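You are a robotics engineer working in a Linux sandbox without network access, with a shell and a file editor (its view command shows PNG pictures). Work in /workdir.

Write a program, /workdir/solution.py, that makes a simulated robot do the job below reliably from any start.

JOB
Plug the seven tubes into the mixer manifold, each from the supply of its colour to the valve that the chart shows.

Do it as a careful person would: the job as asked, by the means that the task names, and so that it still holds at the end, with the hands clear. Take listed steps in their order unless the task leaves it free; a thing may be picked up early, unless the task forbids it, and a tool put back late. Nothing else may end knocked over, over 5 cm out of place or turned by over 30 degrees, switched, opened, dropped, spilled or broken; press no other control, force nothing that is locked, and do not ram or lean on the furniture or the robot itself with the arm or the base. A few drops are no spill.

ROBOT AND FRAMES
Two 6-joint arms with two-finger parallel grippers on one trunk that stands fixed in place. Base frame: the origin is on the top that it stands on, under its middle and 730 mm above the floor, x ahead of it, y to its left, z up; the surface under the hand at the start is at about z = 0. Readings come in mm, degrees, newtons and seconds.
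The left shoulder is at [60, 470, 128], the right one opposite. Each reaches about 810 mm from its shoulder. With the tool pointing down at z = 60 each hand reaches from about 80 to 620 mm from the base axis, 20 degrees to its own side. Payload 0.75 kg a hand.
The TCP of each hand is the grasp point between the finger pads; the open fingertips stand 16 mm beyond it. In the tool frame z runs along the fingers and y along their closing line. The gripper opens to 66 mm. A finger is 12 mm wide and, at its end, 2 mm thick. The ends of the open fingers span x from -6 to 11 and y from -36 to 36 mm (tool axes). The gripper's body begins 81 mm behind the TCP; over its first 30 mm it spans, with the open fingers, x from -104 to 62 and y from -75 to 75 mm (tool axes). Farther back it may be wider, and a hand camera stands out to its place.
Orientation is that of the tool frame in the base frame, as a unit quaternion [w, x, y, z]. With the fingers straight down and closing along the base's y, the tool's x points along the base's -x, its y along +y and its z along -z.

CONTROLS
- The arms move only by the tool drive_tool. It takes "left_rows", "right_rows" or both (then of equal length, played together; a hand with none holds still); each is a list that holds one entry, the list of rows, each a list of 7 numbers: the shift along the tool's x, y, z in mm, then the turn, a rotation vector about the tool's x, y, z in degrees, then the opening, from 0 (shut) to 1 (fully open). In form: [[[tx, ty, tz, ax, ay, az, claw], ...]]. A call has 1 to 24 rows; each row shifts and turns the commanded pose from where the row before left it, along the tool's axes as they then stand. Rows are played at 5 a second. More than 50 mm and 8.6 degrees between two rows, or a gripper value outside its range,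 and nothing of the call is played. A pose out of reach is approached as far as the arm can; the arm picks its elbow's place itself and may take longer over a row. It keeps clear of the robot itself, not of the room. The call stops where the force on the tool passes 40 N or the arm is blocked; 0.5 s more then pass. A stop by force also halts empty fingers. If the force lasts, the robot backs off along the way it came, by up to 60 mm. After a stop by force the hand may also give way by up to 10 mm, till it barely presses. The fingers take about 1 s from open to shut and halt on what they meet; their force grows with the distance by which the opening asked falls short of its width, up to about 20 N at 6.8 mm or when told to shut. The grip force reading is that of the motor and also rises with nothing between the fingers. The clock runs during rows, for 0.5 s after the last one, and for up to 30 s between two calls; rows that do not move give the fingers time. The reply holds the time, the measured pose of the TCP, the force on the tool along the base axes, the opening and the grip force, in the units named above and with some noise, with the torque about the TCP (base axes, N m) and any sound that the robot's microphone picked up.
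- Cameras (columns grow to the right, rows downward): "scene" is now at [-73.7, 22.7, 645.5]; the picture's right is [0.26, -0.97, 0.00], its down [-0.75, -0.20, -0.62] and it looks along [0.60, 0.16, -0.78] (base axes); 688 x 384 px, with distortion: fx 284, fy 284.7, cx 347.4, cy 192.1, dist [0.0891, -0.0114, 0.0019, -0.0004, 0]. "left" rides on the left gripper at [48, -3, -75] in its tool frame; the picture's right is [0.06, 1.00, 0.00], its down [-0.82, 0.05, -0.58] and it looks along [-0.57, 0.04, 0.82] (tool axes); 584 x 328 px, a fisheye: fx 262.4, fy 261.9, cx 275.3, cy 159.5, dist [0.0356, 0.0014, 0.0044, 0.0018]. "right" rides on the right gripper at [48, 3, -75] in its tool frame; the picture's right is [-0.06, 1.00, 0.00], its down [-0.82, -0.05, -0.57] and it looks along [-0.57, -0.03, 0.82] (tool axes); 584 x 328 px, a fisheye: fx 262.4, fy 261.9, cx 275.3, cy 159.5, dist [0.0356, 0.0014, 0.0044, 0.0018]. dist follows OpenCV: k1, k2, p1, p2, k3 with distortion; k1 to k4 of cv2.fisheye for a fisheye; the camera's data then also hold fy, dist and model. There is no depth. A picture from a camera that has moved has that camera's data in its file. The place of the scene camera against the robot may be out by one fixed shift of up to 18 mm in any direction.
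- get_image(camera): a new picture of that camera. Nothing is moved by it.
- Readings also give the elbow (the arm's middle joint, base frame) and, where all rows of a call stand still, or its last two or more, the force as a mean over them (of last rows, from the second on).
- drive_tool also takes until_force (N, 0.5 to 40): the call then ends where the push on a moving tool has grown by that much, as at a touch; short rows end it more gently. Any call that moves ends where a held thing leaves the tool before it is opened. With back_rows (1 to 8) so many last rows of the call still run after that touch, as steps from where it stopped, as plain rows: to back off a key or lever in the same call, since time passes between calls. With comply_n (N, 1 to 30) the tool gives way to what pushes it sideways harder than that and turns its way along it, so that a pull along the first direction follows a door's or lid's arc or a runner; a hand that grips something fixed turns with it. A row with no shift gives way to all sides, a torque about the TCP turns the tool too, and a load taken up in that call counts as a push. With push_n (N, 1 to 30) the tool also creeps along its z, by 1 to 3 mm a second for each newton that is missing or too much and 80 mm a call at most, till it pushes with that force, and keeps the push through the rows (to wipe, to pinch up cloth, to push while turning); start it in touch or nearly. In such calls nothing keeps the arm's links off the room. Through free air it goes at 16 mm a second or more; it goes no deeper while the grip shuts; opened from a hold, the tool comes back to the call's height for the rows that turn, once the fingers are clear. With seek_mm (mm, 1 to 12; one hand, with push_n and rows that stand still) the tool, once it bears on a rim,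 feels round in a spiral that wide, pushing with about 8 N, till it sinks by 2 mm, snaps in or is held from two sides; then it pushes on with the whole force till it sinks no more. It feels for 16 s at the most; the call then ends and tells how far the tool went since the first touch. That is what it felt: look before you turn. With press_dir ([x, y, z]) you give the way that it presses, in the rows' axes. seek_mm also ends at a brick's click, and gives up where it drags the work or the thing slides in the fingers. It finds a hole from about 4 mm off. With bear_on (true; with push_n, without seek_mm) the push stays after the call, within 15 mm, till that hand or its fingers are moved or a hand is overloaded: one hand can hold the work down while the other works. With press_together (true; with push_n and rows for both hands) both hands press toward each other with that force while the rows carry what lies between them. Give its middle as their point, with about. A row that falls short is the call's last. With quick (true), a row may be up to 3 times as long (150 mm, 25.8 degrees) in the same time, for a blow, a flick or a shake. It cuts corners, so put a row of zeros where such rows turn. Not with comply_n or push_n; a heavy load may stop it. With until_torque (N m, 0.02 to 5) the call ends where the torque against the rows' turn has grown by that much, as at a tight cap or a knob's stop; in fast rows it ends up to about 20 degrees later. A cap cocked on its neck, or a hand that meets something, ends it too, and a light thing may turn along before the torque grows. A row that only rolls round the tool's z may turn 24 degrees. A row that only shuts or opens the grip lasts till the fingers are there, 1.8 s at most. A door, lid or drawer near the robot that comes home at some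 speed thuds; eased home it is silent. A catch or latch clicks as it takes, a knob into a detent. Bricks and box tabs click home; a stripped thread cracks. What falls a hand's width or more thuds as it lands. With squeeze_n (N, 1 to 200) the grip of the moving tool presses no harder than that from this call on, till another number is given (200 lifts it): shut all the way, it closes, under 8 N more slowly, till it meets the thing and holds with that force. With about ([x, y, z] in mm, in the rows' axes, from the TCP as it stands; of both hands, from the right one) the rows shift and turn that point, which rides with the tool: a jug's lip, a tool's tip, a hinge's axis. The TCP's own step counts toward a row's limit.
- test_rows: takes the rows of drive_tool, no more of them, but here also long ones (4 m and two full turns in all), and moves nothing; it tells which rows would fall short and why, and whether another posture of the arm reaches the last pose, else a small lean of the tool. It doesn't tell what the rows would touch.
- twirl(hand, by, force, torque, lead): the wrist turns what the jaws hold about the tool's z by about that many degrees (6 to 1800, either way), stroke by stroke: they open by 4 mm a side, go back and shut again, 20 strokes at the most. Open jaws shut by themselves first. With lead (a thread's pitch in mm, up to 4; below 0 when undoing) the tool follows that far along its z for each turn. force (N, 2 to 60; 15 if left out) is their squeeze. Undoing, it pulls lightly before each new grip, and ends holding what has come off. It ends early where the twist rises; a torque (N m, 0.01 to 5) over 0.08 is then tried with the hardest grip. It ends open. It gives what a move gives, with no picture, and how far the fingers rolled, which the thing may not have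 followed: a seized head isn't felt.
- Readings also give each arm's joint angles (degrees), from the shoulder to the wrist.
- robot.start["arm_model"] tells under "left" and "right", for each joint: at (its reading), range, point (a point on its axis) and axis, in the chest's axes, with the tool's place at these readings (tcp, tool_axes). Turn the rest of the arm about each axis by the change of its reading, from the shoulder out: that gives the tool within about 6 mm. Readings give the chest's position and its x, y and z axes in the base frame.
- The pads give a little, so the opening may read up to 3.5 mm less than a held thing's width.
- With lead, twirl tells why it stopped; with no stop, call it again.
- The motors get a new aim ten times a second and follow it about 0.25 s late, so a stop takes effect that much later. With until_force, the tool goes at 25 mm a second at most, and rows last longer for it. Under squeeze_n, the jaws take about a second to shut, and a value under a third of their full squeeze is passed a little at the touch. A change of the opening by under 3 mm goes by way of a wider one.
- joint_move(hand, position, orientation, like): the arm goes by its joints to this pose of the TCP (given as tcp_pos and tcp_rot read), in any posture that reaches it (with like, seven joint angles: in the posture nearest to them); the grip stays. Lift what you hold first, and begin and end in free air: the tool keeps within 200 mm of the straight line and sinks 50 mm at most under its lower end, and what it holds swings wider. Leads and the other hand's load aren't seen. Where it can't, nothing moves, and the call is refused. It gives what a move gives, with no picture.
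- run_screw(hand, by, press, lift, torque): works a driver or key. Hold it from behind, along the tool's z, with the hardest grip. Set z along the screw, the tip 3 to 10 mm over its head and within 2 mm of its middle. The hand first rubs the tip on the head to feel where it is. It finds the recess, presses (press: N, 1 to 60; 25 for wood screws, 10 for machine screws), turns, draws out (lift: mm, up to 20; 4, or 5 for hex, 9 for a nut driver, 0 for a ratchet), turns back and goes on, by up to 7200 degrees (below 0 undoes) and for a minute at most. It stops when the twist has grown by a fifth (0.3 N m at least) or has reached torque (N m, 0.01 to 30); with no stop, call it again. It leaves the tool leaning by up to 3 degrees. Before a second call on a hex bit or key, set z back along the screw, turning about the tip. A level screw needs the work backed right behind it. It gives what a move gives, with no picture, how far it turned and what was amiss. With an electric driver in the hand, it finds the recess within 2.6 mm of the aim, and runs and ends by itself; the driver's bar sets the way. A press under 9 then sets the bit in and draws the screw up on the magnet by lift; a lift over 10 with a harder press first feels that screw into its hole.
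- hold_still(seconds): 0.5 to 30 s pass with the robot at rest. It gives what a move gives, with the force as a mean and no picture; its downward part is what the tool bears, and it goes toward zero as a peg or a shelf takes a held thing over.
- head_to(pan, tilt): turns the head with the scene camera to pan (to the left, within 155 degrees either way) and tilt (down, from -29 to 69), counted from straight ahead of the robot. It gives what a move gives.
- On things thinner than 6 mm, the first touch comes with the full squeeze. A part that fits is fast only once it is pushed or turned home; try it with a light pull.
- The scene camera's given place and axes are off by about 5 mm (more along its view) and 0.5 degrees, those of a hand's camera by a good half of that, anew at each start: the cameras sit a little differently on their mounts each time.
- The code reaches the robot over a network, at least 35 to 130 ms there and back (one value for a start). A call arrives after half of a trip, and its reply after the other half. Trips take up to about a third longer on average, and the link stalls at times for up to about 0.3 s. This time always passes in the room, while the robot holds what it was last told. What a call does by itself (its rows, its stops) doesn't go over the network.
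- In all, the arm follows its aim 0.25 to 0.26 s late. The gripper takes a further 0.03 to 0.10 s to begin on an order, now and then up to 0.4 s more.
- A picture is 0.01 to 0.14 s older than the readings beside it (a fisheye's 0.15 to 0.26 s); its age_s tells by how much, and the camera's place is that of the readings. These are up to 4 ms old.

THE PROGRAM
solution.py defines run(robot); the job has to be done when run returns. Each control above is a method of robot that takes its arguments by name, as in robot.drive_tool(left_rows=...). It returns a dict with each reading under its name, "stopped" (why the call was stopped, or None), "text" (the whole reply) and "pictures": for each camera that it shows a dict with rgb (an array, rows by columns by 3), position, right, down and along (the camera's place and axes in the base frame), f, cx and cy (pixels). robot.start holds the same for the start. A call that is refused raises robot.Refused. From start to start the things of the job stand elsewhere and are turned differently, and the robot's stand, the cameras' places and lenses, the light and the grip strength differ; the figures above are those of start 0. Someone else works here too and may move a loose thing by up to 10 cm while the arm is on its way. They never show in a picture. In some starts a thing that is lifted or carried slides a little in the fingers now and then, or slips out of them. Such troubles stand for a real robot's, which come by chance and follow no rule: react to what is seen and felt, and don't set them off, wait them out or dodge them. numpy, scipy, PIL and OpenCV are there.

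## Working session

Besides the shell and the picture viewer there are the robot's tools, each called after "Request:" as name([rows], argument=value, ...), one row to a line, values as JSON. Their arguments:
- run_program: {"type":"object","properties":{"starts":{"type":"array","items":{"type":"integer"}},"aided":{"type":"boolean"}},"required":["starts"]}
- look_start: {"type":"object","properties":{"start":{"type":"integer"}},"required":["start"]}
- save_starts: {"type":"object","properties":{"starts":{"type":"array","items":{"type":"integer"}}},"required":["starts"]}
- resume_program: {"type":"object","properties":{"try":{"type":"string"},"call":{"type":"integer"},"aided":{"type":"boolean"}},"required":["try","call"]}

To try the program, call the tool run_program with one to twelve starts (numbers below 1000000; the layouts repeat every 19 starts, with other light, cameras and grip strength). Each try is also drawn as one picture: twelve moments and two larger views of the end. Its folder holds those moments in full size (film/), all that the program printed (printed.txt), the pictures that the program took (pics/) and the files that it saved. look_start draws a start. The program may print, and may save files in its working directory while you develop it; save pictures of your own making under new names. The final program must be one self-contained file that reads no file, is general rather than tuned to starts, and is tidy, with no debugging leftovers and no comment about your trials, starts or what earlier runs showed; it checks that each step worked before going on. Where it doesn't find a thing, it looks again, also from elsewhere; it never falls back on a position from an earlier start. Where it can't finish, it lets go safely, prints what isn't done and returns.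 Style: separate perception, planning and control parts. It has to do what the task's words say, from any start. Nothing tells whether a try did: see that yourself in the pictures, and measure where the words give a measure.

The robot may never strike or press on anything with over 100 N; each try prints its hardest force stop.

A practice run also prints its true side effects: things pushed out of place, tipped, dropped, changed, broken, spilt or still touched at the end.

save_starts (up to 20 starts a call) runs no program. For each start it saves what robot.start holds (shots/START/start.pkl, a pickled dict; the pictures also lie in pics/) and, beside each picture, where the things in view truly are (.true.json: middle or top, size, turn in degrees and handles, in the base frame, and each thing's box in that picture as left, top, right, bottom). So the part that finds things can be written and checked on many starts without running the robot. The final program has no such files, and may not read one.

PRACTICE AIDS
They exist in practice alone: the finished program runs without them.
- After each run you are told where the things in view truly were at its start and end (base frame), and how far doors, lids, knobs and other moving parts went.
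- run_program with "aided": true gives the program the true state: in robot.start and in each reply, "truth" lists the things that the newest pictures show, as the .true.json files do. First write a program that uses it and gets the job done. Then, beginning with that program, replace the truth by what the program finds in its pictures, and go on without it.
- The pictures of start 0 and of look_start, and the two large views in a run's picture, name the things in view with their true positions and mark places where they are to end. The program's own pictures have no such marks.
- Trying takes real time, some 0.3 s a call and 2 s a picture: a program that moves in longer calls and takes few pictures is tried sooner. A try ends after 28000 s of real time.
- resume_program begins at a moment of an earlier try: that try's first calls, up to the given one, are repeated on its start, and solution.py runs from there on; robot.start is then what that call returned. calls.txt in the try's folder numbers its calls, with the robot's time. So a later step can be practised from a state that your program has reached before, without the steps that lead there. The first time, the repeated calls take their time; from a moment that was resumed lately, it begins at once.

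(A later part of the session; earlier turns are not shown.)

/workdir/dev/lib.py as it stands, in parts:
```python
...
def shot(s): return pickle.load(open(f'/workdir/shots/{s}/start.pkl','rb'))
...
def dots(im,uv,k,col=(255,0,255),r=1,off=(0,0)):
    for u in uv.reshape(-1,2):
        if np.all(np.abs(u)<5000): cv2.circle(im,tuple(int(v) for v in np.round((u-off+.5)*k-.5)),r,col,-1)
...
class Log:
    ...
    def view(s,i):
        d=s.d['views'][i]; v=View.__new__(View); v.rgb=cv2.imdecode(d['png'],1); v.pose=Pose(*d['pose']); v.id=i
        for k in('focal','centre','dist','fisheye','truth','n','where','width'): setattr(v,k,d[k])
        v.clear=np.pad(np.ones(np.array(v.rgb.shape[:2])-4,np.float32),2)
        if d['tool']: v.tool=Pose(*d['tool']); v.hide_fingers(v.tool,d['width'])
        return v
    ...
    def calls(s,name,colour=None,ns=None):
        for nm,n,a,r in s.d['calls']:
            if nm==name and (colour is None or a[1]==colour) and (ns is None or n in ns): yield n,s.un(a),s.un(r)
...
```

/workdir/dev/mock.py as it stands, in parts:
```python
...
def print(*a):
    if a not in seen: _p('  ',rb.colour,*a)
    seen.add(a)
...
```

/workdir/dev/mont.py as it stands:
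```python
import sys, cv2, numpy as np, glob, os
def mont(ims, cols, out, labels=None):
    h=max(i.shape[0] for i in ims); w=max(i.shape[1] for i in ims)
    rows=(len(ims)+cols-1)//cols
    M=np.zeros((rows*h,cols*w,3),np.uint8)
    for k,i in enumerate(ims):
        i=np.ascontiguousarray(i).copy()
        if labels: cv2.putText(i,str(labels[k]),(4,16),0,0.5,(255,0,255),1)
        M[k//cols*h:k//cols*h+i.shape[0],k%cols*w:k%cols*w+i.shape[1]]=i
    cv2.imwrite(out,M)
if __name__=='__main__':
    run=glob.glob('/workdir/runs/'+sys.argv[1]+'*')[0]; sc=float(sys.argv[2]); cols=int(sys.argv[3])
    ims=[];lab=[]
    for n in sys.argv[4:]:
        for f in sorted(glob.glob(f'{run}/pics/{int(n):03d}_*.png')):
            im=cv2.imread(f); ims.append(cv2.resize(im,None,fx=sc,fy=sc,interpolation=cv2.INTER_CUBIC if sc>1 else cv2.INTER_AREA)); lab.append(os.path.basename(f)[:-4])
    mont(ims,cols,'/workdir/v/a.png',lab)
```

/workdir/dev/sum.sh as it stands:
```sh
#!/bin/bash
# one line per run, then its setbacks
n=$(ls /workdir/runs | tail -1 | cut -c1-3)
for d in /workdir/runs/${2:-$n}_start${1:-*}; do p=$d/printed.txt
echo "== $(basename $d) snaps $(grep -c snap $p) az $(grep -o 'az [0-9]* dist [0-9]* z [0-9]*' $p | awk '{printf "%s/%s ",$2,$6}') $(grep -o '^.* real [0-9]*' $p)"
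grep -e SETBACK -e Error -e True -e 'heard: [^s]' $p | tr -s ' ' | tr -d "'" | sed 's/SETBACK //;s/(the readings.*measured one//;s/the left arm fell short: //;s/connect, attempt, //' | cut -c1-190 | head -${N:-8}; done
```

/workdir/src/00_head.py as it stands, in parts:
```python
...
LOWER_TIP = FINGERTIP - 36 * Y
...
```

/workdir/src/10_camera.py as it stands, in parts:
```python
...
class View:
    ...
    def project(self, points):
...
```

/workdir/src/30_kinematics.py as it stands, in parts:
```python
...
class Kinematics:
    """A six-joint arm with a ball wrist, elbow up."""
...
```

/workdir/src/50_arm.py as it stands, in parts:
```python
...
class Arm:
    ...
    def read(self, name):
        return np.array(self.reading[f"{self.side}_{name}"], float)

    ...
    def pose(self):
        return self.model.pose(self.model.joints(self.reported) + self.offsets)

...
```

Request:
run_program(starts=[103,122,141,160,179,198,71,90,40,24,36,37], aided=true)

```text
start 103: the program ran to its end; ended at 1242 s after 791 calls; force stops 0; side effects: none; picture: runs/042_start103/film.png
truly, at the start (base frame, mm): brown tube middle [220.0, 338.0, 6.0]; brown plug middle [109.0, 288.0, 7.0], turned 114.0 degrees; brown plug middle [331.0, 388.0, 8.0], turned 115.0 degrees; white tube middle [267.0, -118.0, 6.0]; white plug middle [160.0, -176.0, 7.0], turned 118.0 degrees; white plug middle [374.0, -58.0, 8.0], turned 120.0 degrees; yellow tube middle [409.0, 530.0, 5.0]; yellow plug middle [287.0, 522.0, 7.0], turned 94.0 degrees; yellow plug middle [531.0, 538.0, 7.0], turned 94.0 degrees; green tube middle [329.0, 115.0, 6.0]; green plug middle [207.0, 115.0, 21.0], turned 89.0 degrees; green plug middle [453.0, 115.0, 18.0], turned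 94.0 degrees; orange tube middle [315.0, 374.0, 5.0]; orange plug middle [193.0, 379.0, 7.0], turned 88.0 degrees; orange plug middle [437.0, 369.0, 7.0], turned 88.0 degrees; blue tube middle [331.0, -79.0, 5.0]
truly, at the end (base frame, mm): brown tube middle [340.0, 271.0, 104.0]; brown plug middle [304.0, 230.0, 40.0], turned 152.0 degrees; brown plug middle [373.0, 308.0, 40.0], turned 1.0 degrees; white tube middle [335.0, 286.0, 105.0]; white plug middle [375.0, 270.0, 40.0], turned 135.0 degrees; white plug middle [301.0, 305.0, 40.0], turned 22.0 degrees; yellow tube middle [342.0, 214.0, 107.0]; yellow plug middle [306.0, 192.0, 40.0], turned 178.0 degrees; yellow plug middle [377.0, 232.0, 42.0], turned -43.0 degrees; green tube middle [344.0, 231.0, 103.0]; green plug middle [378.0, 195.0, 40.0], turned 134.0 degrees; green plug middle [303.0, 267.0, 41.0], turned 77.0 degrees; orange tube middle [346.0, 119.0, 105.0]; orange plug middle [311.0, 78.0, 40.0], turned -174.0 degrees; orange plug middle [380.0, 156.0, 41.0], turned 2.0 degrees; blue tube middle [341.0, 135.0, 106.0]

start 122: the program ran to its end; ended at 245 s after 125 calls; force stops 0; side effects: none; picture: runs/042_start122/film.png
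truly, at the start (base frame, mm): brown tube middle [220.0, 338.0, 6.0]; brown plug middle [109.0, 288.0, 7.0], turned 114.0 degrees; brown plug middle [331.0, 388.0, 8.0], turned 115.0 degrees; white tube middle [267.0, -118.0, 6.0]; white plug middle [160.0, -176.0, 7.0], turned 118.0 degrees; white plug middle [374.0, -58.0, 8.0], turned 120.0 degrees; yellow tube middle [409.0, 530.0, 5.0]; yellow plug middle [287.0, 522.0, 7.0], turned 94.0 degrees; yellow plug middle [531.0, 538.0, 7.0], turned 94.0 degrees; green tube middle [329.0, 115.0, 6.0]; green plug middle [207.0, 115.0, 21.0], turned 89.0 degrees; green plug middle [453.0, 115.0, 18.0], turned 94.0 degrees; orange tube middle [315.0, 374.0, 5.0]; orange plug middle [193.0, 379.0, 7.0], turned 88.0 degrees; orange plug middle [437.0, 369.0, 7.0], turned 88.0 degrees; blue tube middle [331.0, -79.0, 5.0]
truly, at the end (base frame, mm): brown tube middle [220.0, 338.0, 6.0]; brown plug middle [109.0, 288.0, 7.0], turned 114.0 degrees; brown plug middle [331.0, 388.0, 8.0], turned 115.0 degrees; white tube middle [279.0, -124.0, 6.0]; white plug middle [167.0, -173.0, 7.0], turned 114.0 degrees; white plug middle [389.0, -71.0, 8.0], turned 116.0 degrees; yellow tube middle [409.0, 530.0, 5.0]; yellow plug middle [287.0, 522.0, 7.0], turned 94.0 degrees; yellow plug middle [531.0, 538.0, 7.0], turned 94.0 degrees; green tube middle [334.0, 31.0, 5.0]; green plug middle [266.0, -40.0, 13.0], turned 157.0 degrees; green plug middle [437.0, 16.0, 9.0], turned 83.0 degrees; orange tube middle [315.0, 374.0, 5.0]; orange plug middle [193.0, 379.0, 7.0], turned 88.0 degrees; blue tube middle [345.0, -91.0, 5.0]; blue plug middle [233.0, -41.0, 7.0], turned 66.0 degrees

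start 141: the program ran to its end; ended at 1233 s after 772 calls; force stops 0; side effects: none; picture: runs/042_start141/film.png
truly, at the start (base frame, mm): brown tube middle [220.0, 338.0, 6.0]; brown plug middle [109.0, 288.0, 7.0], turned 114.0 degrees; brown plug middle [331.0, 388.0, 8.0], turned 115.0 degrees; white tube middle [267.0, -118.0, 6.0]; white plug middle [160.0, -176.0, 7.0], turned 118.0 degrees; white plug middle [374.0, -58.0, 8.0], turned 120.0 degrees; yellow tube middle [409.0, 530.0, 5.0]; yellow plug middle [287.0, 522.0, 7.0], turned 94.0 degrees; yellow plug middle [531.0, 538.0, 7.0], turned 94.0 degrees; green tube middle [329.0, 115.0, 6.0]; green plug middle [207.0, 115.0, 21.0], turned 89.0 degrees; green plug middle [453.0, 115.0, 18.0], turned 94.0 degrees; orange tube middle [315.0, 374.0, 5.0]; orange plug middle [193.0, 379.0, 7.0], turned 88.0 degrees; orange plug middle [437.0, 369.0, 7.0], turned 88.0 degrees; blue tube middle [331.0, -79.0, 5.0]
truly, at the end (base frame, mm): brown tube middle [338.0, 277.0, 105.0]; brown plug middle [298.0, 239.0, 40.0], turned 148.0 degrees; brown plug middle [373.0, 312.0, 41.0], turned 1.0 degrees; white tube middle [334.0, 294.0, 105.0]; white plug middle [372.0, 275.0, 40.0], turned 180.0 degrees; white plug middle [301.0, 315.0, 41.0], turned 10.0 degrees; yellow tube middle [334.0, 220.0, 106.0]; yellow plug middle [297.0, 201.0, 40.0], turned -130.0 degrees; yellow plug middle [371.0, 237.0, 40.0], turned -43.0 degrees; green tube middle [338.0, 242.0, 102.0]; green plug middle [369.0, 199.0, 40.0], turned 178.0 degrees; green plug middle [299.0, 277.0, 40.0], turned 89.0 degrees; orange tube middle [332.0, 124.0, 105.0]; orange plug middle [293.0, 88.0, 41.0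], turned -88.0 degrees; orange plug middle [367.0, 160.0, 40.0], turned -87.0 degrees; blue tube middle [328.0, 144.0, 105.0]

start 160: the program ran to its end; ended at 1381 s after 854 calls; force stops 0; side effects: none; picture: runs/042_start160/film.png
truly, at the start (base frame, mm): brown tube middle [220.0, 338.0, 6.0]; brown plug middle [109.0, 288.0, 7.0], turned 114.0 degrees; brown plug middle [331.0, 388.0, 8.0], turned 115.0 degrees; white tube middle [267.0, -118.0, 6.0]; white plug middle [160.0, -176.0, 7.0], turned 118.0 degrees; white plug middle [374.0, -58.0, 8.0], turned 120.0 degrees; yellow tube middle [409.0, 530.0, 5.0]; yellow plug middle [287.0, 522.0, 7.0], turned 94.0 degrees; yellow plug middle [531.0, 538.0, 7.0], turned 94.0 degrees; green tube middle [329.0, 115.0, 6.0]; green plug middle [207.0, 115.0, 21.0], turned 89.0 degrees; green plug middle [453.0, 115.0, 18.0], turned 94.0 degrees; orange tube middle [315.0, 374.0, 5.0]; orange plug middle [193.0, 379.0, 7.0], turned 88.0 degrees; orange plug middle [437.0, 369.0, 7.0], turned 88.0 degrees; blue tube middle [331.0, -79.0, 5.0]
truly, at the end (base frame, mm): brown tube middle [344.0, 296.0, 104.0]; brown plug middle [305.0, 258.0, 40.0], turned -169.0 degrees; brown plug middle [378.0, 332.0, 40.0], turned -43.0 degrees; white tube middle [339.0, 313.0, 106.0]; white plug middle [378.0, 294.0, 40.0], turned 179.0 degrees; white plug middle [306.0, 333.0, 41.0], turned -14.0 degrees; yellow tube middle [341.0, 239.0, 106.0]; yellow plug middle [304.0, 220.0, 40.0], turned -126.0 degrees; yellow plug middle [377.0, 256.0, 40.0], turned -43.0 degrees; green tube middle [344.0, 264.0, 101.0]; green plug middle [377.0, 219.0, 40.0], turned 134.0 degrees; green plug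 middle [305.0, 295.0, 41.0], turned 127.0 degrees; orange tube middle [340.0, 144.0, 105.0]; orange plug middle [303.0, 106.0, 40.0], turned -89.0 degrees; orange plug middle [376.0, 180.0, 40.0], turned -89.0 degrees; blue tube middle [336.0, 163.0, 105.0]

start 179: the program ran to its end; ended at 1280 s after 806 calls; force stops 0; side effects: none; picture: runs/042_start179/film.png
truly, at the start (base frame, mm): brown tube middle [220.0, 338.0, 6.0]; brown plug middle [109.0, 288.0, 7.0], turned 114.0 degrees; brown plug middle [331.0, 388.0, 8.0], turned 115.0 degrees; white tube middle [267.0, -118.0, 6.0]; white plug middle [160.0, -176.0, 7.0], turned 118.0 degrees; white plug middle [374.0, -58.0, 8.0], turned 120.0 degrees; yellow tube middle [409.0, 530.0, 5.0]; yellow plug middle [287.0, 522.0, 7.0], turned 94.0 degrees; yellow plug middle [531.0, 538.0, 7.0], turned 94.0 degrees; green tube middle [329.0, 115.0, 6.0]; green plug middle [207.0, 115.0, 21.0], turned 89.0 degrees; green plug middle [453.0, 115.0, 18.0], turned 94.0 degrees; orange tube middle [315.0, 374.0, 5.0]; orange plug middle [193.0, 379.0, 7.0], turned 88.0 degrees; orange plug middle [437.0, 369.0, 7.0], turned 88.0 degrees; blue tube middle [331.0, -79.0, 5.0]
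truly, at the end (base frame, mm): brown tube middle [336.0, 275.0, 105.0]; brown plug middle [296.0, 238.0, 41.0], turned -176.0 degrees; brown plug middle [372.0, 309.0, 40.0], turned -43.0 degrees; white tube middle [333.0, 291.0, 105.0]; white plug middle [370.0, 272.0, 40.0], turned 180.0 degrees; white plug middle [300.0, 314.0, 40.0], turned 8.0 degrees; yellow tube middle [331.0, 219.0, 106.0]; yellow plug middle [293.0, 200.0, 40.0], turned -134.0 degrees; yellow plug middle [368.0, 234.0, 41.0], turned -43.0 degrees; green tube middle [336.0, 237.0, 103.0]; green plug middle [366.0, 196.0, 40.0], turned 176.0 degrees; green plug middle [298.0, 276.0, 40.0], turned 73.0 degrees; orange tube middle [326.0, 123.0, 105.0]; orange plug middle [287.0, 87.0, 40.0], turned -91.0 degrees; orange plug middle [363.0, 158.0, 40.0], turned -88.0 degrees; blue tube middle [322.0, 142.0, 105.0]

start 198: the program ran to its end; ended at 1222 s after 775 calls; force stops 0; side effects: none; picture: runs/042_start198/film.png
truly, at the start (base frame, mm): brown tube middle [220.0, 338.0, 6.0]; brown plug middle [109.0, 288.0, 7.0], turned 114.0 degrees; brown plug middle [331.0, 388.0, 8.0], turned 115.0 degrees; white tube middle [267.0, -118.0, 6.0]; white plug middle [160.0, -176.0, 7.0], turned 118.0 degrees; white plug middle [374.0, -58.0, 8.0], turned 120.0 degrees; yellow tube middle [409.0, 530.0, 5.0]; yellow plug middle [287.0, 522.0, 7.0], turned 94.0 degrees; yellow plug middle [531.0, 538.0, 7.0], turned 94.0 degrees; green tube middle [329.0, 115.0, 6.0]; green plug middle [207.0, 115.0, 21.0], turned 89.0 degrees; green plug middle [453.0, 115.0, 18.0], turned 94.0 degrees; orange tube middle [315.0, 374.0, 5.0]; orange plug middle [193.0, 379.0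, 7.0], turned 88.0 degrees; orange plug middle [437.0, 369.0, 7.0], turned 88.0 degrees; blue tube middle [331.0, -79.0, 5.0]
truly, at the end (base frame, mm): brown tube middle [337.0, 275.0, 105.0]; brown plug middle [297.0, 238.0, 40.0], turned -177.0 degrees; brown plug middle [372.0, 310.0, 40.0], turned -41.0 degrees; white tube middle [333.0, 293.0, 105.0]; white plug middle [371.0, 273.0, 41.0], turned -180.0 degrees; white plug middle [300.0, 314.0, 40.0], turned 8.0 degrees; yellow tube middle [334.0, 219.0, 106.0]; yellow plug middle [296.0, 200.0, 40.0], turned 167.0 degrees; yellow plug middle [370.0, 235.0, 40.0], turned -43.0 degrees; green tube middle [337.0, 238.0, 102.0]; green plug middle [368.0, 197.0, 41.0], turned 132.0 degrees; green plug middle [299.0, 276.0, 40.0], turned 99.0 degrees; orange tube middle [330.0, 122.0, 105.0]; orange plug middle [291.0, 86.0, 41.0], turned -88.0 degrees; orange plug middle [366.0, 158.0, 40.0], turned -89.0 degrees; blue tube middle [326.0, 142.0, 105.0]

start 71: the program ran to its end; ended at 1294 s after 819 calls; force stops 0; side effects: none; picture: runs/042_start71/film.png
truly, at the start (base frame, mm): brown tube middle [288.0, 310.0, 30.0]; brown plug middle [224.0, 210.0, 11.0], turned 138.0 degrees; brown plug middle [355.0, 407.0, 11.0], turned 152.0 degrees; white tube middle [405.0, -131.0, 5.0]; white plug middle [284.0, -126.0, 7.0], turned 87.0 degrees; white plug middle [527.0, -137.0, 7.0], turned 87.0 degrees; yellow tube middle [307.0, 475.0, 5.0]; yellow plug middle [192.0, 433.0, 7.0], turned 110.0 degrees; yellow plug middle [422.0, 516.0, 7.0], turned 110.0 degrees; green tube middle [375.0, 18.0, 24.0]; green plug middle [266.0, 69.0, 43.0], turned 67.0 degrees; green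 plug middle [486.0, -30.0, 9.0], turned 69.0 degrees; orange tube middle [382.0, 397.0, 5.0]; orange plug middle [260.0, 407.0, 8.0], turned 84.0 degrees; orange plug middle [504.0, 391.0, 7.0], turned 88.0 degrees; blue tube middle [362.0, 10.0, 4.0]
truly, at the end (base frame, mm): brown tube middle [351.0, 286.0, 105.0]; brown plug middle [312.0, 249.0, 41.0], turned 128.0 degrees; brown plug middle [387.0, 323.0, 40.0], turned 3.0 degrees; white tube middle [348.0, 304.0, 105.0]; white plug middle [386.0, 285.0, 40.0], turned 179.0 degrees; white plug middle [315.0, 325.0, 40.0], turned 16.0 degrees; yellow tube middle [351.0, 229.0, 106.0]; yellow plug middle [311.0, 211.0, 40.0], turned 172.0 degrees; yellow plug middle [385.0, 247.0, 40.0], turned -44.0 degrees; green tube middle [352.0, 247.0, 103.0]; green plug middle [384.0, 209.0, 40.0], turned -137.0 degrees; green plug middle [313.0, 287.0, 41.0], turned -22.0 degrees; orange tube middle [346.0, 135.0, 105.0]; orange plug middle [308.0, 98.0, 40.0], turned -134.0 degrees; orange plug middle [382.0, 171.0, 40.0], turned -44.0 degrees; blue tube middle [343.0, 151.0, 105.0]

start 90: the program ran to its end; ended at 1302 s after 799 calls; force stops 0; side effects: none; picture: runs/042_start90/film.png
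truly, at the start (base frame, mm): brown tube middle [288.0, 309.0, 30.0]; brown plug middle [224.0, 210.0, 11.0], turned 138.0 degrees; brown plug middle [355.0, 407.0, 11.0], turned 152.0 degrees; white tube middle [405.0, -131.0, 5.0]; white plug middle [284.0, -126.0, 7.0], turned 87.0 degrees; white plug middle [527.0, -137.0, 7.0], turned 87.0 degrees; yellow tube middle [307.0, 474.0, 5.0]; yellow plug middle [192.0, 433.0, 7.0], turned 110.0 degrees; yellow plug middle [422.0, 516.0, 7.0], turned 110.0 degrees; green tube middle [375.0, 18.0, 24.0]; green plug middle [266.0, 69.0, 43.0], turned 67.0 degrees; green plug middle [486.0, -30.0, 9.0], turned 69.0 degrees; orange tube middle [382.0, 397.0, 5.0]; orange plug middle [261.0, 406.0, 8.0], turned 84.0 degrees; orange plug middle [504.0, 390.0, 7.0], turned 88.0 degrees; blue tube middle [362.0, 10.0, 4.0]
truly, at the end (base frame, mm): brown tube middle [350.0, 287.0, 105.0]; brown plug middle [310.0, 251.0, 40.0], turned 147.0 degrees; brown plug middle [387.0, 322.0, 40.0], turned 2.0 degrees; white tube middle [347.0, 305.0, 105.0]; white plug middle [385.0, 284.0, 41.0], turned 180.0 degrees; white plug middle [315.0, 327.0, 40.0], turned 9.0 degrees; yellow tube middle [347.0, 231.0, 106.0]; yellow plug middle [308.0, 213.0, 40.0], turned 166.0 degrees; yellow plug middle [382.0, 246.0, 40.0], turned -43.0 degrees; green tube middle [351.0, 250.0, 103.0]; green plug middle [380.0, 209.0, 40.0], turned 177.0 degrees; green plug middle [313.0, 289.0, 40.0], turned 29.0 degrees; orange tube middle [340.0, 137.0, 105.0]; orange plug middle [301.0, 100.0, 41.0], turned -179.0 degrees; orange plug middle [377.0, 170.0, 40.0], turned 0.0 degrees; blue tube middle [338.0, 151.0, 105.0]

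start 40: the program ran to its end; ended at 1132 s after 758 calls; force stops 0; side effects: none; picture: runs/042_start40/film.png
truly, at the start (base frame, mm): brown tube middle [285.0, 392.0, 24.0]; brown plug middle [223.0, 496.0, 8.0], turned -149.0 degrees; brown plug middle [345.0, 287.0, 42.0], turned -151.0 degrees; white tube middle [340.0, -124.0, 5.0]; white plug middle [221.0, -99.0, 7.0], turned 78.0 degrees; white plug middle [460.0, -149.0, 7.0], turned 78.0 degrees; yellow tube middle [305.0, 405.0, 11.0]; yellow plug middle [199.0, 345.0, 8.0], turned -61.0 degrees; yellow plug middle [410.0, 467.0, 7.0], turned -59.0 degrees; green tube middle [389.0, 1.0, 5.0]; green plug middle [267.0, 5.0, 7.0], turned 88.0 degrees; green plug middle [510.0, -3.0, 7.0], turned 88.0 degrees; orange tube middle [367.0, 387.0, 6.0]; orange plug middle [245.0, 392.0, 8.0], turned -4.0 degrees; orange plug middle [489.0, 375.0, 8.0], turned 174.0 degrees; blue tube middle [288.0, -24.0, 5.0]
truly, at the end (base frame, mm): brown tube middle [384.0, 269.0, 105.0]; brown plug middle [349.0, 227.0, 41.0], turned 148.0 degrees; brown plug middle [415.0, 308.0, 40.0], turned 2.0 degrees; white tube middle [378.0, 285.0, 105.0]; white plug middle [418.0, 270.0, 40.0], turned 179.0 degrees; white plug middle [343.0, 303.0, 40.0], turned -23.0 degrees; yellow tube middle [388.0, 213.0, 106.0]; yellow plug middle [352.0, 189.0, 40.0], turned -158.0 degrees; yellow plug middle [421.0, 232.0, 40.0], turned 1.0 degrees; green tube middle [389.0, 231.0, 103.0]; green plug middle [424.0, 194.0, 40.0], turned 180.0 degrees; green plug middle [346.0, 264.0, 41.0], turned 14.0 degrees; orange tube middle [395.0, 118.0, 105.0]; orange plug middle [361.0, 76.0, 40.0],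 turned -175.0 degrees; orange plug middle [427.0, 156.0, 40.0], turned 2.0 degrees; blue tube middle [389.0, 133.0, 105.0]

start 24: the program ran to its end; ended at 1028 s after 641 calls; force stops 0; side effects: none; picture: runs/042_start24/film.png
truly, at the start (base frame, mm): brown tube middle [194.0, 357.0, 6.0]; brown plug middle [82.0, 309.0, 7.0], turned 115.0 degrees; brown plug middle [310.0, 397.0, 7.0], turned 109.0 degrees; white tube middle [284.0, -105.0, 5.0]; white plug middle [162.0, -110.0, 7.0], turned 92.0 degrees; white plug middle [406.0, -101.0, 7.0], turned 92.0 degrees; yellow tube middle [322.0, 554.0, 5.0]; yellow plug middle [201.0, 569.0, 7.0], turned 83.0 degrees; yellow plug middle [443.0, 539.0, 7.0], turned 83.0 degrees; green tube middle [238.0, 20.0, 5.0]; green plug middle [116.0, 35.0, 7.0], turned 83.0 degrees; green plug middle [359.0, 6.0, 7.0], turned 83.0 degrees; orange tube middle [206.0, 354.0, 9.0]; orange plug middle [84.0, 346.0, 8.0], turned 95.0 degrees; orange plug middle [328.0, 357.0, 8.0], turned 90.0 degrees; blue tube middle [281.0, -41.0, 5.0]
truly, at the end (base frame, mm): brown tube middle [274.0, 253.0, 105.0]; brown plug middle [235.0, 220.0, 40.0], turned 138.0 degrees; brown plug middle [313.0, 288.0, 41.0], turned 1.0 degrees; white tube middle [272.0, 271.0, 105.0]; white plug middle [310.0, 251.0, 40.0], turned -180.0 degrees; white plug middle [241.0, 295.0, 41.0], turned 41.0 degrees; yellow tube middle [269.0, 199.0, 106.0]; yellow plug middle [231.0, 182.0, 40.0], turned -122.0 degrees; yellow plug middle [307.0, 213.0, 40.0], turned -43.0 degrees; green tube middle [272.0, 213.0, 103.0]; green plug middle [303.0, 175.0, 40.0], turned 1.0 degrees; green plug middle [238.0,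 257.0, 40.0], turned -166.0 degrees; orange tube middle [262.0, 104.0, 105.0]; orange plug middle [221.0, 69.0, 41.0], turned -143.0 degrees; orange plug middle [300.0, 137.0, 41.0], turned -41.0 degrees; blue tube middle [260.0, 128.0, 106.0]

start 36: the program ran to its end; ended at 1139 s after 718 calls; force stops 0; side effects: none; picture: runs/042_start36/film.png
truly, at the start (base frame, mm): brown tube middle [525.0, 453.0, 7.0]; brown plug middle [407.0, 484.0, 8.0], turned 74.0 degrees; brown plug middle [644.0, 426.0, 7.0], turned 78.0 degrees; white tube middle [335.0, -122.0, 5.0]; white plug middle [218.0, -158.0, 7.0], turned 107.0 degrees; white plug middle [451.0, -86.0, 7.0], turned 107.0 degrees; yellow tube middle [299.0, 489.0, 5.0]; yellow plug middle [179.0, 468.0, 7.0], turned 100.0 degrees; yellow plug middle [420.0, 510.0, 7.0], turned 99.0 degrees; green tube middle [313.0, -11.0, 5.0]; green plug middle [191.0, -15.0, 7.0], turned 92.0 degrees; green plug middle [435.0, -7.0, 7.0], turned 92.0 degrees; orange tube middle [550.0, 445.0, 12.0]; orange plug middle [464.0, 358.0, 8.0], turned -135.0 degrees; orange plug middle [642.0, 523.0, 8.0], turned 40.0 degrees; blue tube middle [467.0, -63.0, 5.0]
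truly, at the end (base frame, mm): brown tube middle [424.0, 262.0, 105.0]; brown plug middle [383.0, 229.0, 40.0], turned -106.0 degrees; brown plug middle [464.0, 294.0, 41.0], turned -80.0 degrees; white tube middle [422.0, 282.0, 105.0]; white plug middle [459.0, 257.0, 40.0], turned -164.0 degrees; white plug middle [392.0, 304.0, 40.0], turned -18.0 degrees; yellow tube middle [417.0, 207.0, 106.0]; yellow plug middle [377.0, 191.0, 41.0], turned 170.0 degrees; yellow plug middle [454.0, 219.0, 40.0], turned -33.0 degrees; green tube middle [421.0, 224.0, 103.0]; green plug middle [449.0, 182.0, 40.0], turned -172.0 degrees; green plug middle [387.0, 267.0, 40.0], turned -15.0 degrees; orange tube middle [404.0, 113.0, 105.0]; orange plug middle [362.0, 79.0, 40.0], turned -148.0 degrees; orange plug middle [443.0, 143.0, 40.0], turned -37.0 degrees; blue tube middle [401.0, 130.0, 105.0]

start 37: the program ran to its end; ended at 1062 s after 671 calls; force stops 0; side effects: none; picture: runs/042_start37/film.png
truly, at the start (base frame, mm): brown tube middle [290.0, 395.0, 5.0]; brown plug middle [168.0, 385.0, 7.0], turned 95.0 degrees; brown plug middle [411.0, 405.0, 7.0], turned 95.0 degrees; white tube middle [341.0, -128.0, 5.0]; white plug middle [219.0, -138.0, 7.0], turned 95.0 degrees; white plug middle [462.0, -117.0, 7.0], turned 95.0 degrees; yellow tube middle [419.0, 494.0, 5.0]; yellow plug middle [326.0, 416.0, 7.0], turned 128.0 degrees; yellow plug middle [506.0, 579.0, 7.0], turned 136.0 degrees; green tube middle [347.0, 24.0, 5.0]; green plug middle [226.0, 45.0, 7.0], turned 80.0 degrees; green plug middle [467.0, 2.0, 7.0], turned 80.0 degrees; orange tube middle [353.0, 373.0, 5.0]; orange plug middle [231.0, 367.0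, 7.0], turned 93.0 degrees; orange plug middle [475.0, 379.0, 7.0], turned 93.0 degrees; blue tube middle [343.0, -60.0, 5.0]
truly, at the end (base frame, mm): brown tube middle [350.0, 257.0, 105.0]; brown plug middle [317.0, 217.0, 40.0], turned -147.0 degrees; brown plug middle [383.0, 297.0, 40.0], turned -42.0 degrees; white tube middle [345.0, 274.0, 105.0]; white plug middle [386.0, 259.0, 40.0], turned 180.0 degrees; white plug middle [311.0, 293.0, 40.0], turned -9.0 degrees; yellow tube middle [354.0, 201.0, 106.0]; yellow plug middle [319.0, 179.0, 40.0], turned -99.0 degrees; yellow plug middle [389.0, 221.0, 40.0], turned -45.0 degrees; green tube middle [354.0, 218.0, 103.0]; green plug middle [391.0, 184.0, 41.0], turned -1.0 degrees; green plug middle [314.0, 255.0, 40.0], turned -163.0 degrees; orange tube middle [360.0, 106.0, 105.0]; orange plug middle [327.0, 66.0, 40.0], turned -130.0 degrees; orange plug middle [393.0, 145.0, 40.0], turned -43.0 degrees; blue tube middle [354.0, 122.0, 105.0]
```

```bash
cd /workdir && cp -r src keep/src_042 && sed -i 's/ -e True / /' dev/sum.sh && bash dev/sum.sh; for s in 122 160; do grep -e pinned -e plan_swing -e plan_lever -e Error runs/042_start$s/printed.txt | uniq | tr -s ' ' | cut -c1-330; done; python3 - <<'E'
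exec(open('/workdir/dev/lib.py').read())
ims=[];lab=[]
for s in(103,122,141,160,179,198):
    L=Log(f'042_start{s}'); I=[i for i,v in enumerate(L.d['views']) if not v['fisheye'] and 'survey' in v['where']]
    for i in I[1:3]:
        v=L.view(i); ims.append(cv2.resize(v.rgb[140:270,290:470,::-1],None,fx=2,fy=2,interpolation=cv2.INTER_CUBIC)); lab.append(f'{s} {i} n{v.n}')
mont(ims,4,'/workdir/v/a.png',lab)
E
```

```text
== 042_start103 snaps 14 az 181/49 179/48 181/50 208/40 156/65 176/51 180/47  [791 1242] real 1534
== 042_start122 snaps 0 az  [125 245] real 265
== 042_start141 snaps 14 az 179/49 175/37 174/54 256/118 187/119 181/51 178/55  [772 1233] real 1457
== 042_start160 snaps 14 az 169/49 176/46 174/53 250/115 192/104 177/47 178/50  [854 1381] real 1633
[332 570] [plug_valve, find_free_plug] the free blue plug was not found [ 56.5 -0.9 0. 75.9 4.5 88.7 -150.6]
[343 593] [plug_valve, find_free_plug] the free blue plug was not found [ 51.7 -0.7 0. 70.4 7. 94.2 -156.8]
== 042_start179 snaps 14 az 166/48 174/47 172/53 242/119 175/113 181/49 175/51  [806 1280] real 1496
== 042_start198 snaps 14 az 178/55 175/48 174/53 231/116 148/51 181/47 172/51  [775 1222] real 1518
== 042_start24 snaps 14 az 196/49 173/44 175/50 194/40 194/113 202/103 169/46  [641 1028] real 1264
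== 042_start36 snaps 14 az 184/51 170/42 173/59 177/40 146/55 177/44 171/55  [718 1139] real 1354
== 042_start37 snaps 14 az 176/51 170/31 185/55 200/34 203/112 176/35 182/55  [671 1062] real 1354
== 042_start40 snaps 14 az 186/47 182/45 183/45 193/46 199/129 168/40 178/46  [758 1132] real 1368
== 042_start71 snaps 14 az 196/55 176/55 177/58 199/39 152/54 186/51 170/39  [819 1294] real 1479
== 042_start90 snaps 14 az 186/47 175/55 175/46 199/47 148/51 183/47 175/48  [799 1301] real 1481
[40 85] pinned green [-75.8 -76.9 -29.2] [ 75.3 -74.9 -25.1]
[40 85] plan_swing green lever 62.0 grip [225.7 113.3 17. ] out [267.1 -19.6 29. ]
[47 94] plan_lever 62.0 -1 M [339.1 188.6 34.7] [-1. 0.1 -2.4]
[73 151] pinned green [ 7.7 -140.6 -34.3] [ 65.3 -83.1 -24.3]
[73 151] plan_swing green lever -50.0 grip [434.9 136.3 30. ] out [428.9 37.7 43.8]
[87 169] plan_lever -50.0 -1 M [339.1 188.6 34.7] [-1. 0.1 -2.4]
[120 234] pinned green [ -76.2 -130.1 -34.2] [ 35.7 -141.2 -34.2]
[120 234] plan_swing green lever 62.0 grip [222.9 70. 17. ] out [235.3 105.1 29. ]
[40 84] pinned green [-74.7 -77.3 -28.8] [ 69.8 -75.3 -24.7]
[40 84] plan_swing green lever 62.0 grip [227.2 112.3 17. ] out [268.8 -20.5 29. ]
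[48 93] plan_lever 62.0 -1 M [339.2 187.1 35.1] [-1.1 0.1 -2.6]
[76 149] pinned green [ 16.7 -140.6 -34.8] [ 69.9 -84.4 -25.2]
[76 149] plan_swing green lever -50.0 grip [436.1 129.7 29.1] out [429.8 32.4 43. ]
[90 167] plan_lever -50.0 -1 M [339.2 187.1 35.1] [-1.1 0.1 -2.6]
[119 228] pinned green [ -10.9 -141.5 -34.8] [ 43.3 -141.2 -33.6]
[121 236] plan_lever -25.0 -1.0 M [339.2 187.1 35.1] [-1.1 0.1 -2.6]
```

View /workdir/v/a.png

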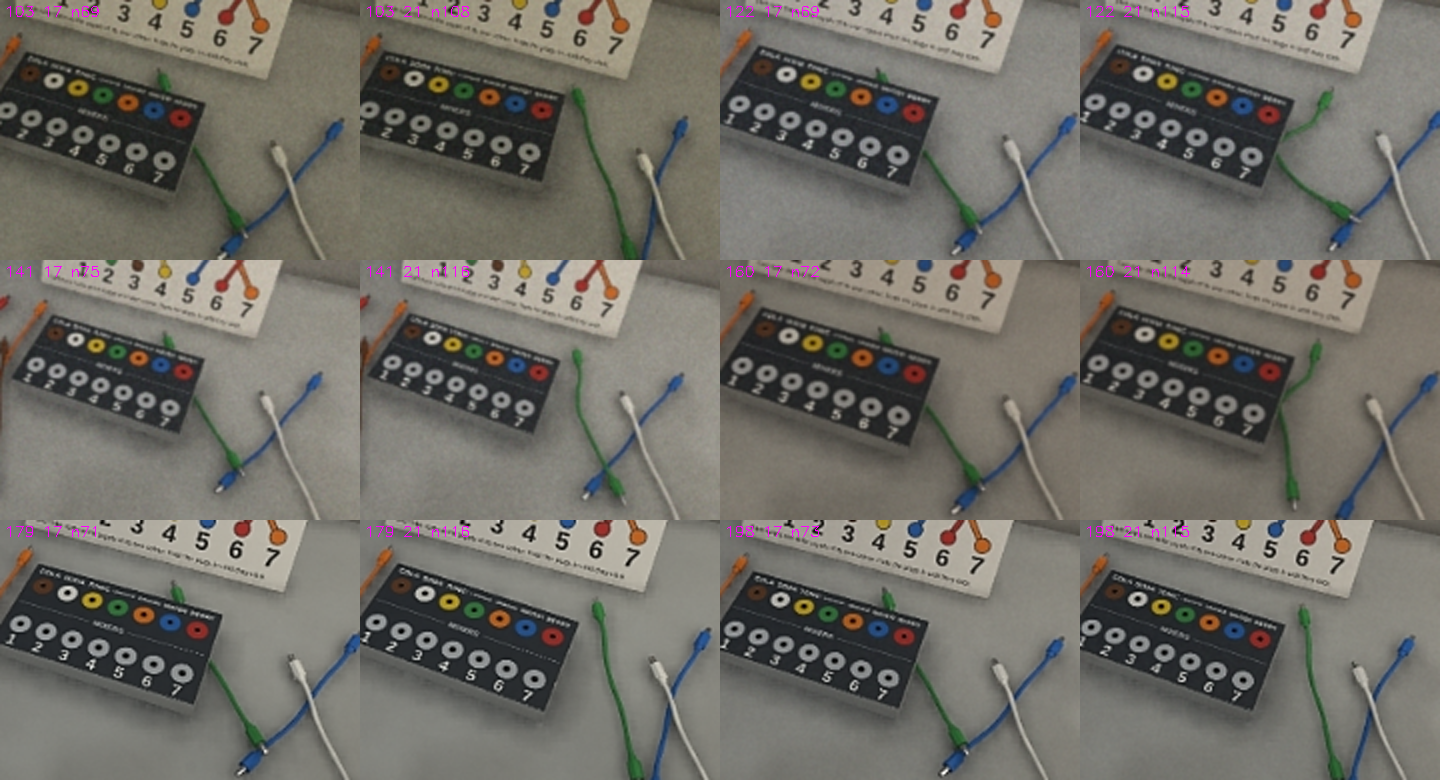

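```bash
cd /workdir && tail -5 runs/042_start122/printed.txt | tr -s ' ' | cut -c1-600; python3 - <<'E'
exec(open('/workdir/dev/lib.py').read())
KR=Kinematics(shot(8),'right')
for s in(122,160,103,179,198,141):
    L=Log(f'042_start{s}')
    for nm,n0,a,r in L.d['calls']:
        if nm!='plan_lever': continue
        M=[m for m in L.d['moves'] if m[1]>n0]; k=next(i for i,m in enumerate(M) if m[0]=='left')
        if a[2]==-25: continue
        base=KR.pose(M[k-3][3])(LOWER_TIP)
        print(s,a[2],'steps',k-4,*[f'{(KR.pose(m[3])(LOWER_TIP)-base).round(1)} F{m[7].round().astype(int)} w{m[9]} q6 {m[2][5]-m[3][5]:.1f}|' for m in M[k-3:k]][1:],'left',M[k][7].round())
L=Log('042_start160'); print([(i,v['n'],v['where'][-2][:8]) for i,v in enumerate(L.d['views']) if 320<v['n']<358])
for n,a,r in L.calls('trace_standing_tube','blue'): print(n,r[[0,40,80,-1]].round().tolist())
E
```

```text
[120 234] pinned green [ -76.2 -130.1 -34.2] [ 35.7 -141.2 -34.2]
[120 234] plan_swing green lever 62.0 grip [222.9 70. 17. ] out [235.3 105.1 29. ]
[125 245] [('run', 1827), ('attempt', 1790), ('work', 1817), ('attempt', 1790), ('clear_manifold', 1510), ('attempt', 1790), ('shift', 1539), ('unpin', 1567), ('swing_out', 1575), ('take_tube', 1618), ('still_there', 542), ('at', 215), ('sample', 155)] error("OpenCV(4.12.0) /io/opencv/modules/imgproc/src/imgwarp.cpp:1703: error: (-215:Assertion failed) !_map1.empty() in function 'remap'\n")
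[125 245] real 265.615531206131
 
122 62.0 steps 9 [-1.8 14.1  0.2] F[ -8 -13   6] w66.0 q6 -0.8| [ 0.4 16.3  3.3] F[ -7 -12   4] w66.0 q6 0.2| left [-3.  5. -0.]
122 -50.0 steps 16 [-1.2 15.4  0.4] F[ -4 -10   4] w66.0 q6 -0.7| [ 6.9 18.6  4.6] F[-1 -7  5] w65.9 q6 3.4| left [-0.  2.  1.]
160 62.0 steps 11 [-1.1 15.3  0.2] F[-4 -5  2] w65.9 q6 -0.6| [ 0.  17.   3.6] F[ -5 -10   4] w65.9 q6 -0.2| left [-2.  6.  0.]
160 -50.0 steps 12 [ 3.7 12.1  0. ] F[ -3 -11   6] w65.9 q6 -0.8| [10.6 15.   3.8] F[ 1 -6  7] w65.3 q6 3.7| left [-2.  4.  2.]
103 62.0 steps 8 [-3.1 13.5  0.3] F[ -9 -17   7] w65.9 q6 -0.8| [-0.8 16.   3.4] F[ -7 -13   5] w65.9 q6 0.1| left [-2.  5. -1.]
103 -50.0 steps 13 [ 3.  13.5 -0.4] F[-1 -8  6] w65.9 q6 0.2| [ 5.8 15.1  2.5] F[-1 -5  4] w65.1 q6 4.4| left [-8. 31. -6.]
179 62.0 steps 10 [-2.2 12.2  0.2] F[ -9 -15   6] w66.0 q6 -1.2| [ 0.9 14.6  3.3] F[ -6 -10   3] w66.0 q6 -0.6| left [-2.  6. -1.]
179 -50.0 steps 15 [ 3.3 11.7  0.2] F[ -6 -15   7] w66.0 q6 -1.5| [ 8.1 14.7  3.1] F[ 0 -4  5] w65.3 q6 5.2| left [-2. 11.  2.]
198 62.0 steps 9 [-1.4 13.2  0.2] F[-10 -17   9] w66.1 q6 -1.5| [ 0.6 15.6  3.5] F[-4 -8  4] w66.1 q6 0.8| left [-2.  4.  0.]
198 -50.0 steps 13 [-1.2 14.6 -0.8] F[ -4 -11   5] w66.1 q6 0.0| [ 2.8 16.6  2. ] F[ 0 -3  3] w65.8 q6 4.1| left [4. 8. 5.]
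141 62.0 steps 9 [ 2.3 11.6  0.2] F[ -6 -16   8] w66.0 q6 -1.4| [ 4.  14.2  3.3] F[-1 -8  3] w66.0 q6 0.7| left [-2.  6. -0.]
141 -50.0 steps 11 [ 0.9 12.7  0.3] F[ -4 -14   7] w66.0 q6 -0.9| [ 9.2 15.   3.9] F[ 1 -4  4] w65.5 q6 4.0| left [-4.  5.  0.]
[(64, 323, 'find_fre'), (65, 326, 'find_fre'), (66, 328, 'find_fre'), (67, 330, 'find_fre'), (68, 332, 'find_fre'), (69, 335, 'find_fre'), (70, 337, 'find_fre'), (71, 339, 'find_fre'), (72, 341, 'find_fre'), (73, 343, 'find_fre'), (74, 346, 'find_fre'), (75, 349, 'find_fre'), (76, 351, 'find_fre'), (77, 353, 'find_fre'), (78, 355, 'find_fre')]
328 [[382.0, 138.0, 44.0], [350.0, 147.0, 108.0], [308.0, 132.0, 169.0], [251.0, 100.0, 217.0]]
339 [[382.0, 138.0, 44.0], [349.0, 147.0, 108.0], [306.0, 133.0, 171.0], [277.0, 112.0, 242.0]]
351 [[382.0, 138.0, 44.0], [352.0, 144.0, 111.0], [283.0, 148.0, 97.0], [218.0, 146.0, 51.0]]
```

```bash
cd /workdir && cat > dev/t26.py <<'E'
exec(open('/workdir/dev/lib.py').read())
ims=[];lab=[]
L=Log('042_start160')
for n,a,r in list(L.calls('trace_standing_tube','blue'))[::2]:
    for v in a[0]:
        im=v.rgb[:,:,::-1].copy(); dots(im,v.project(r[::4]),1); ims.append(im[:300,40:540]); lab.append(str(n))
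mont(ims,3,'/workdir/v/a.png',lab)
E
python3 dev/t26.py; cat runs/042*/printed.txt | grep -o 'off \[[^]]*\]' | tr -d '[]' | awk '{print int(sqrt($2^2+$3^2+$4^2))}' | sort -n | tail -12 | tr '\n' ' '
```

```text
12 12 14 15 15 17 19 20 23 25 25 39 
```

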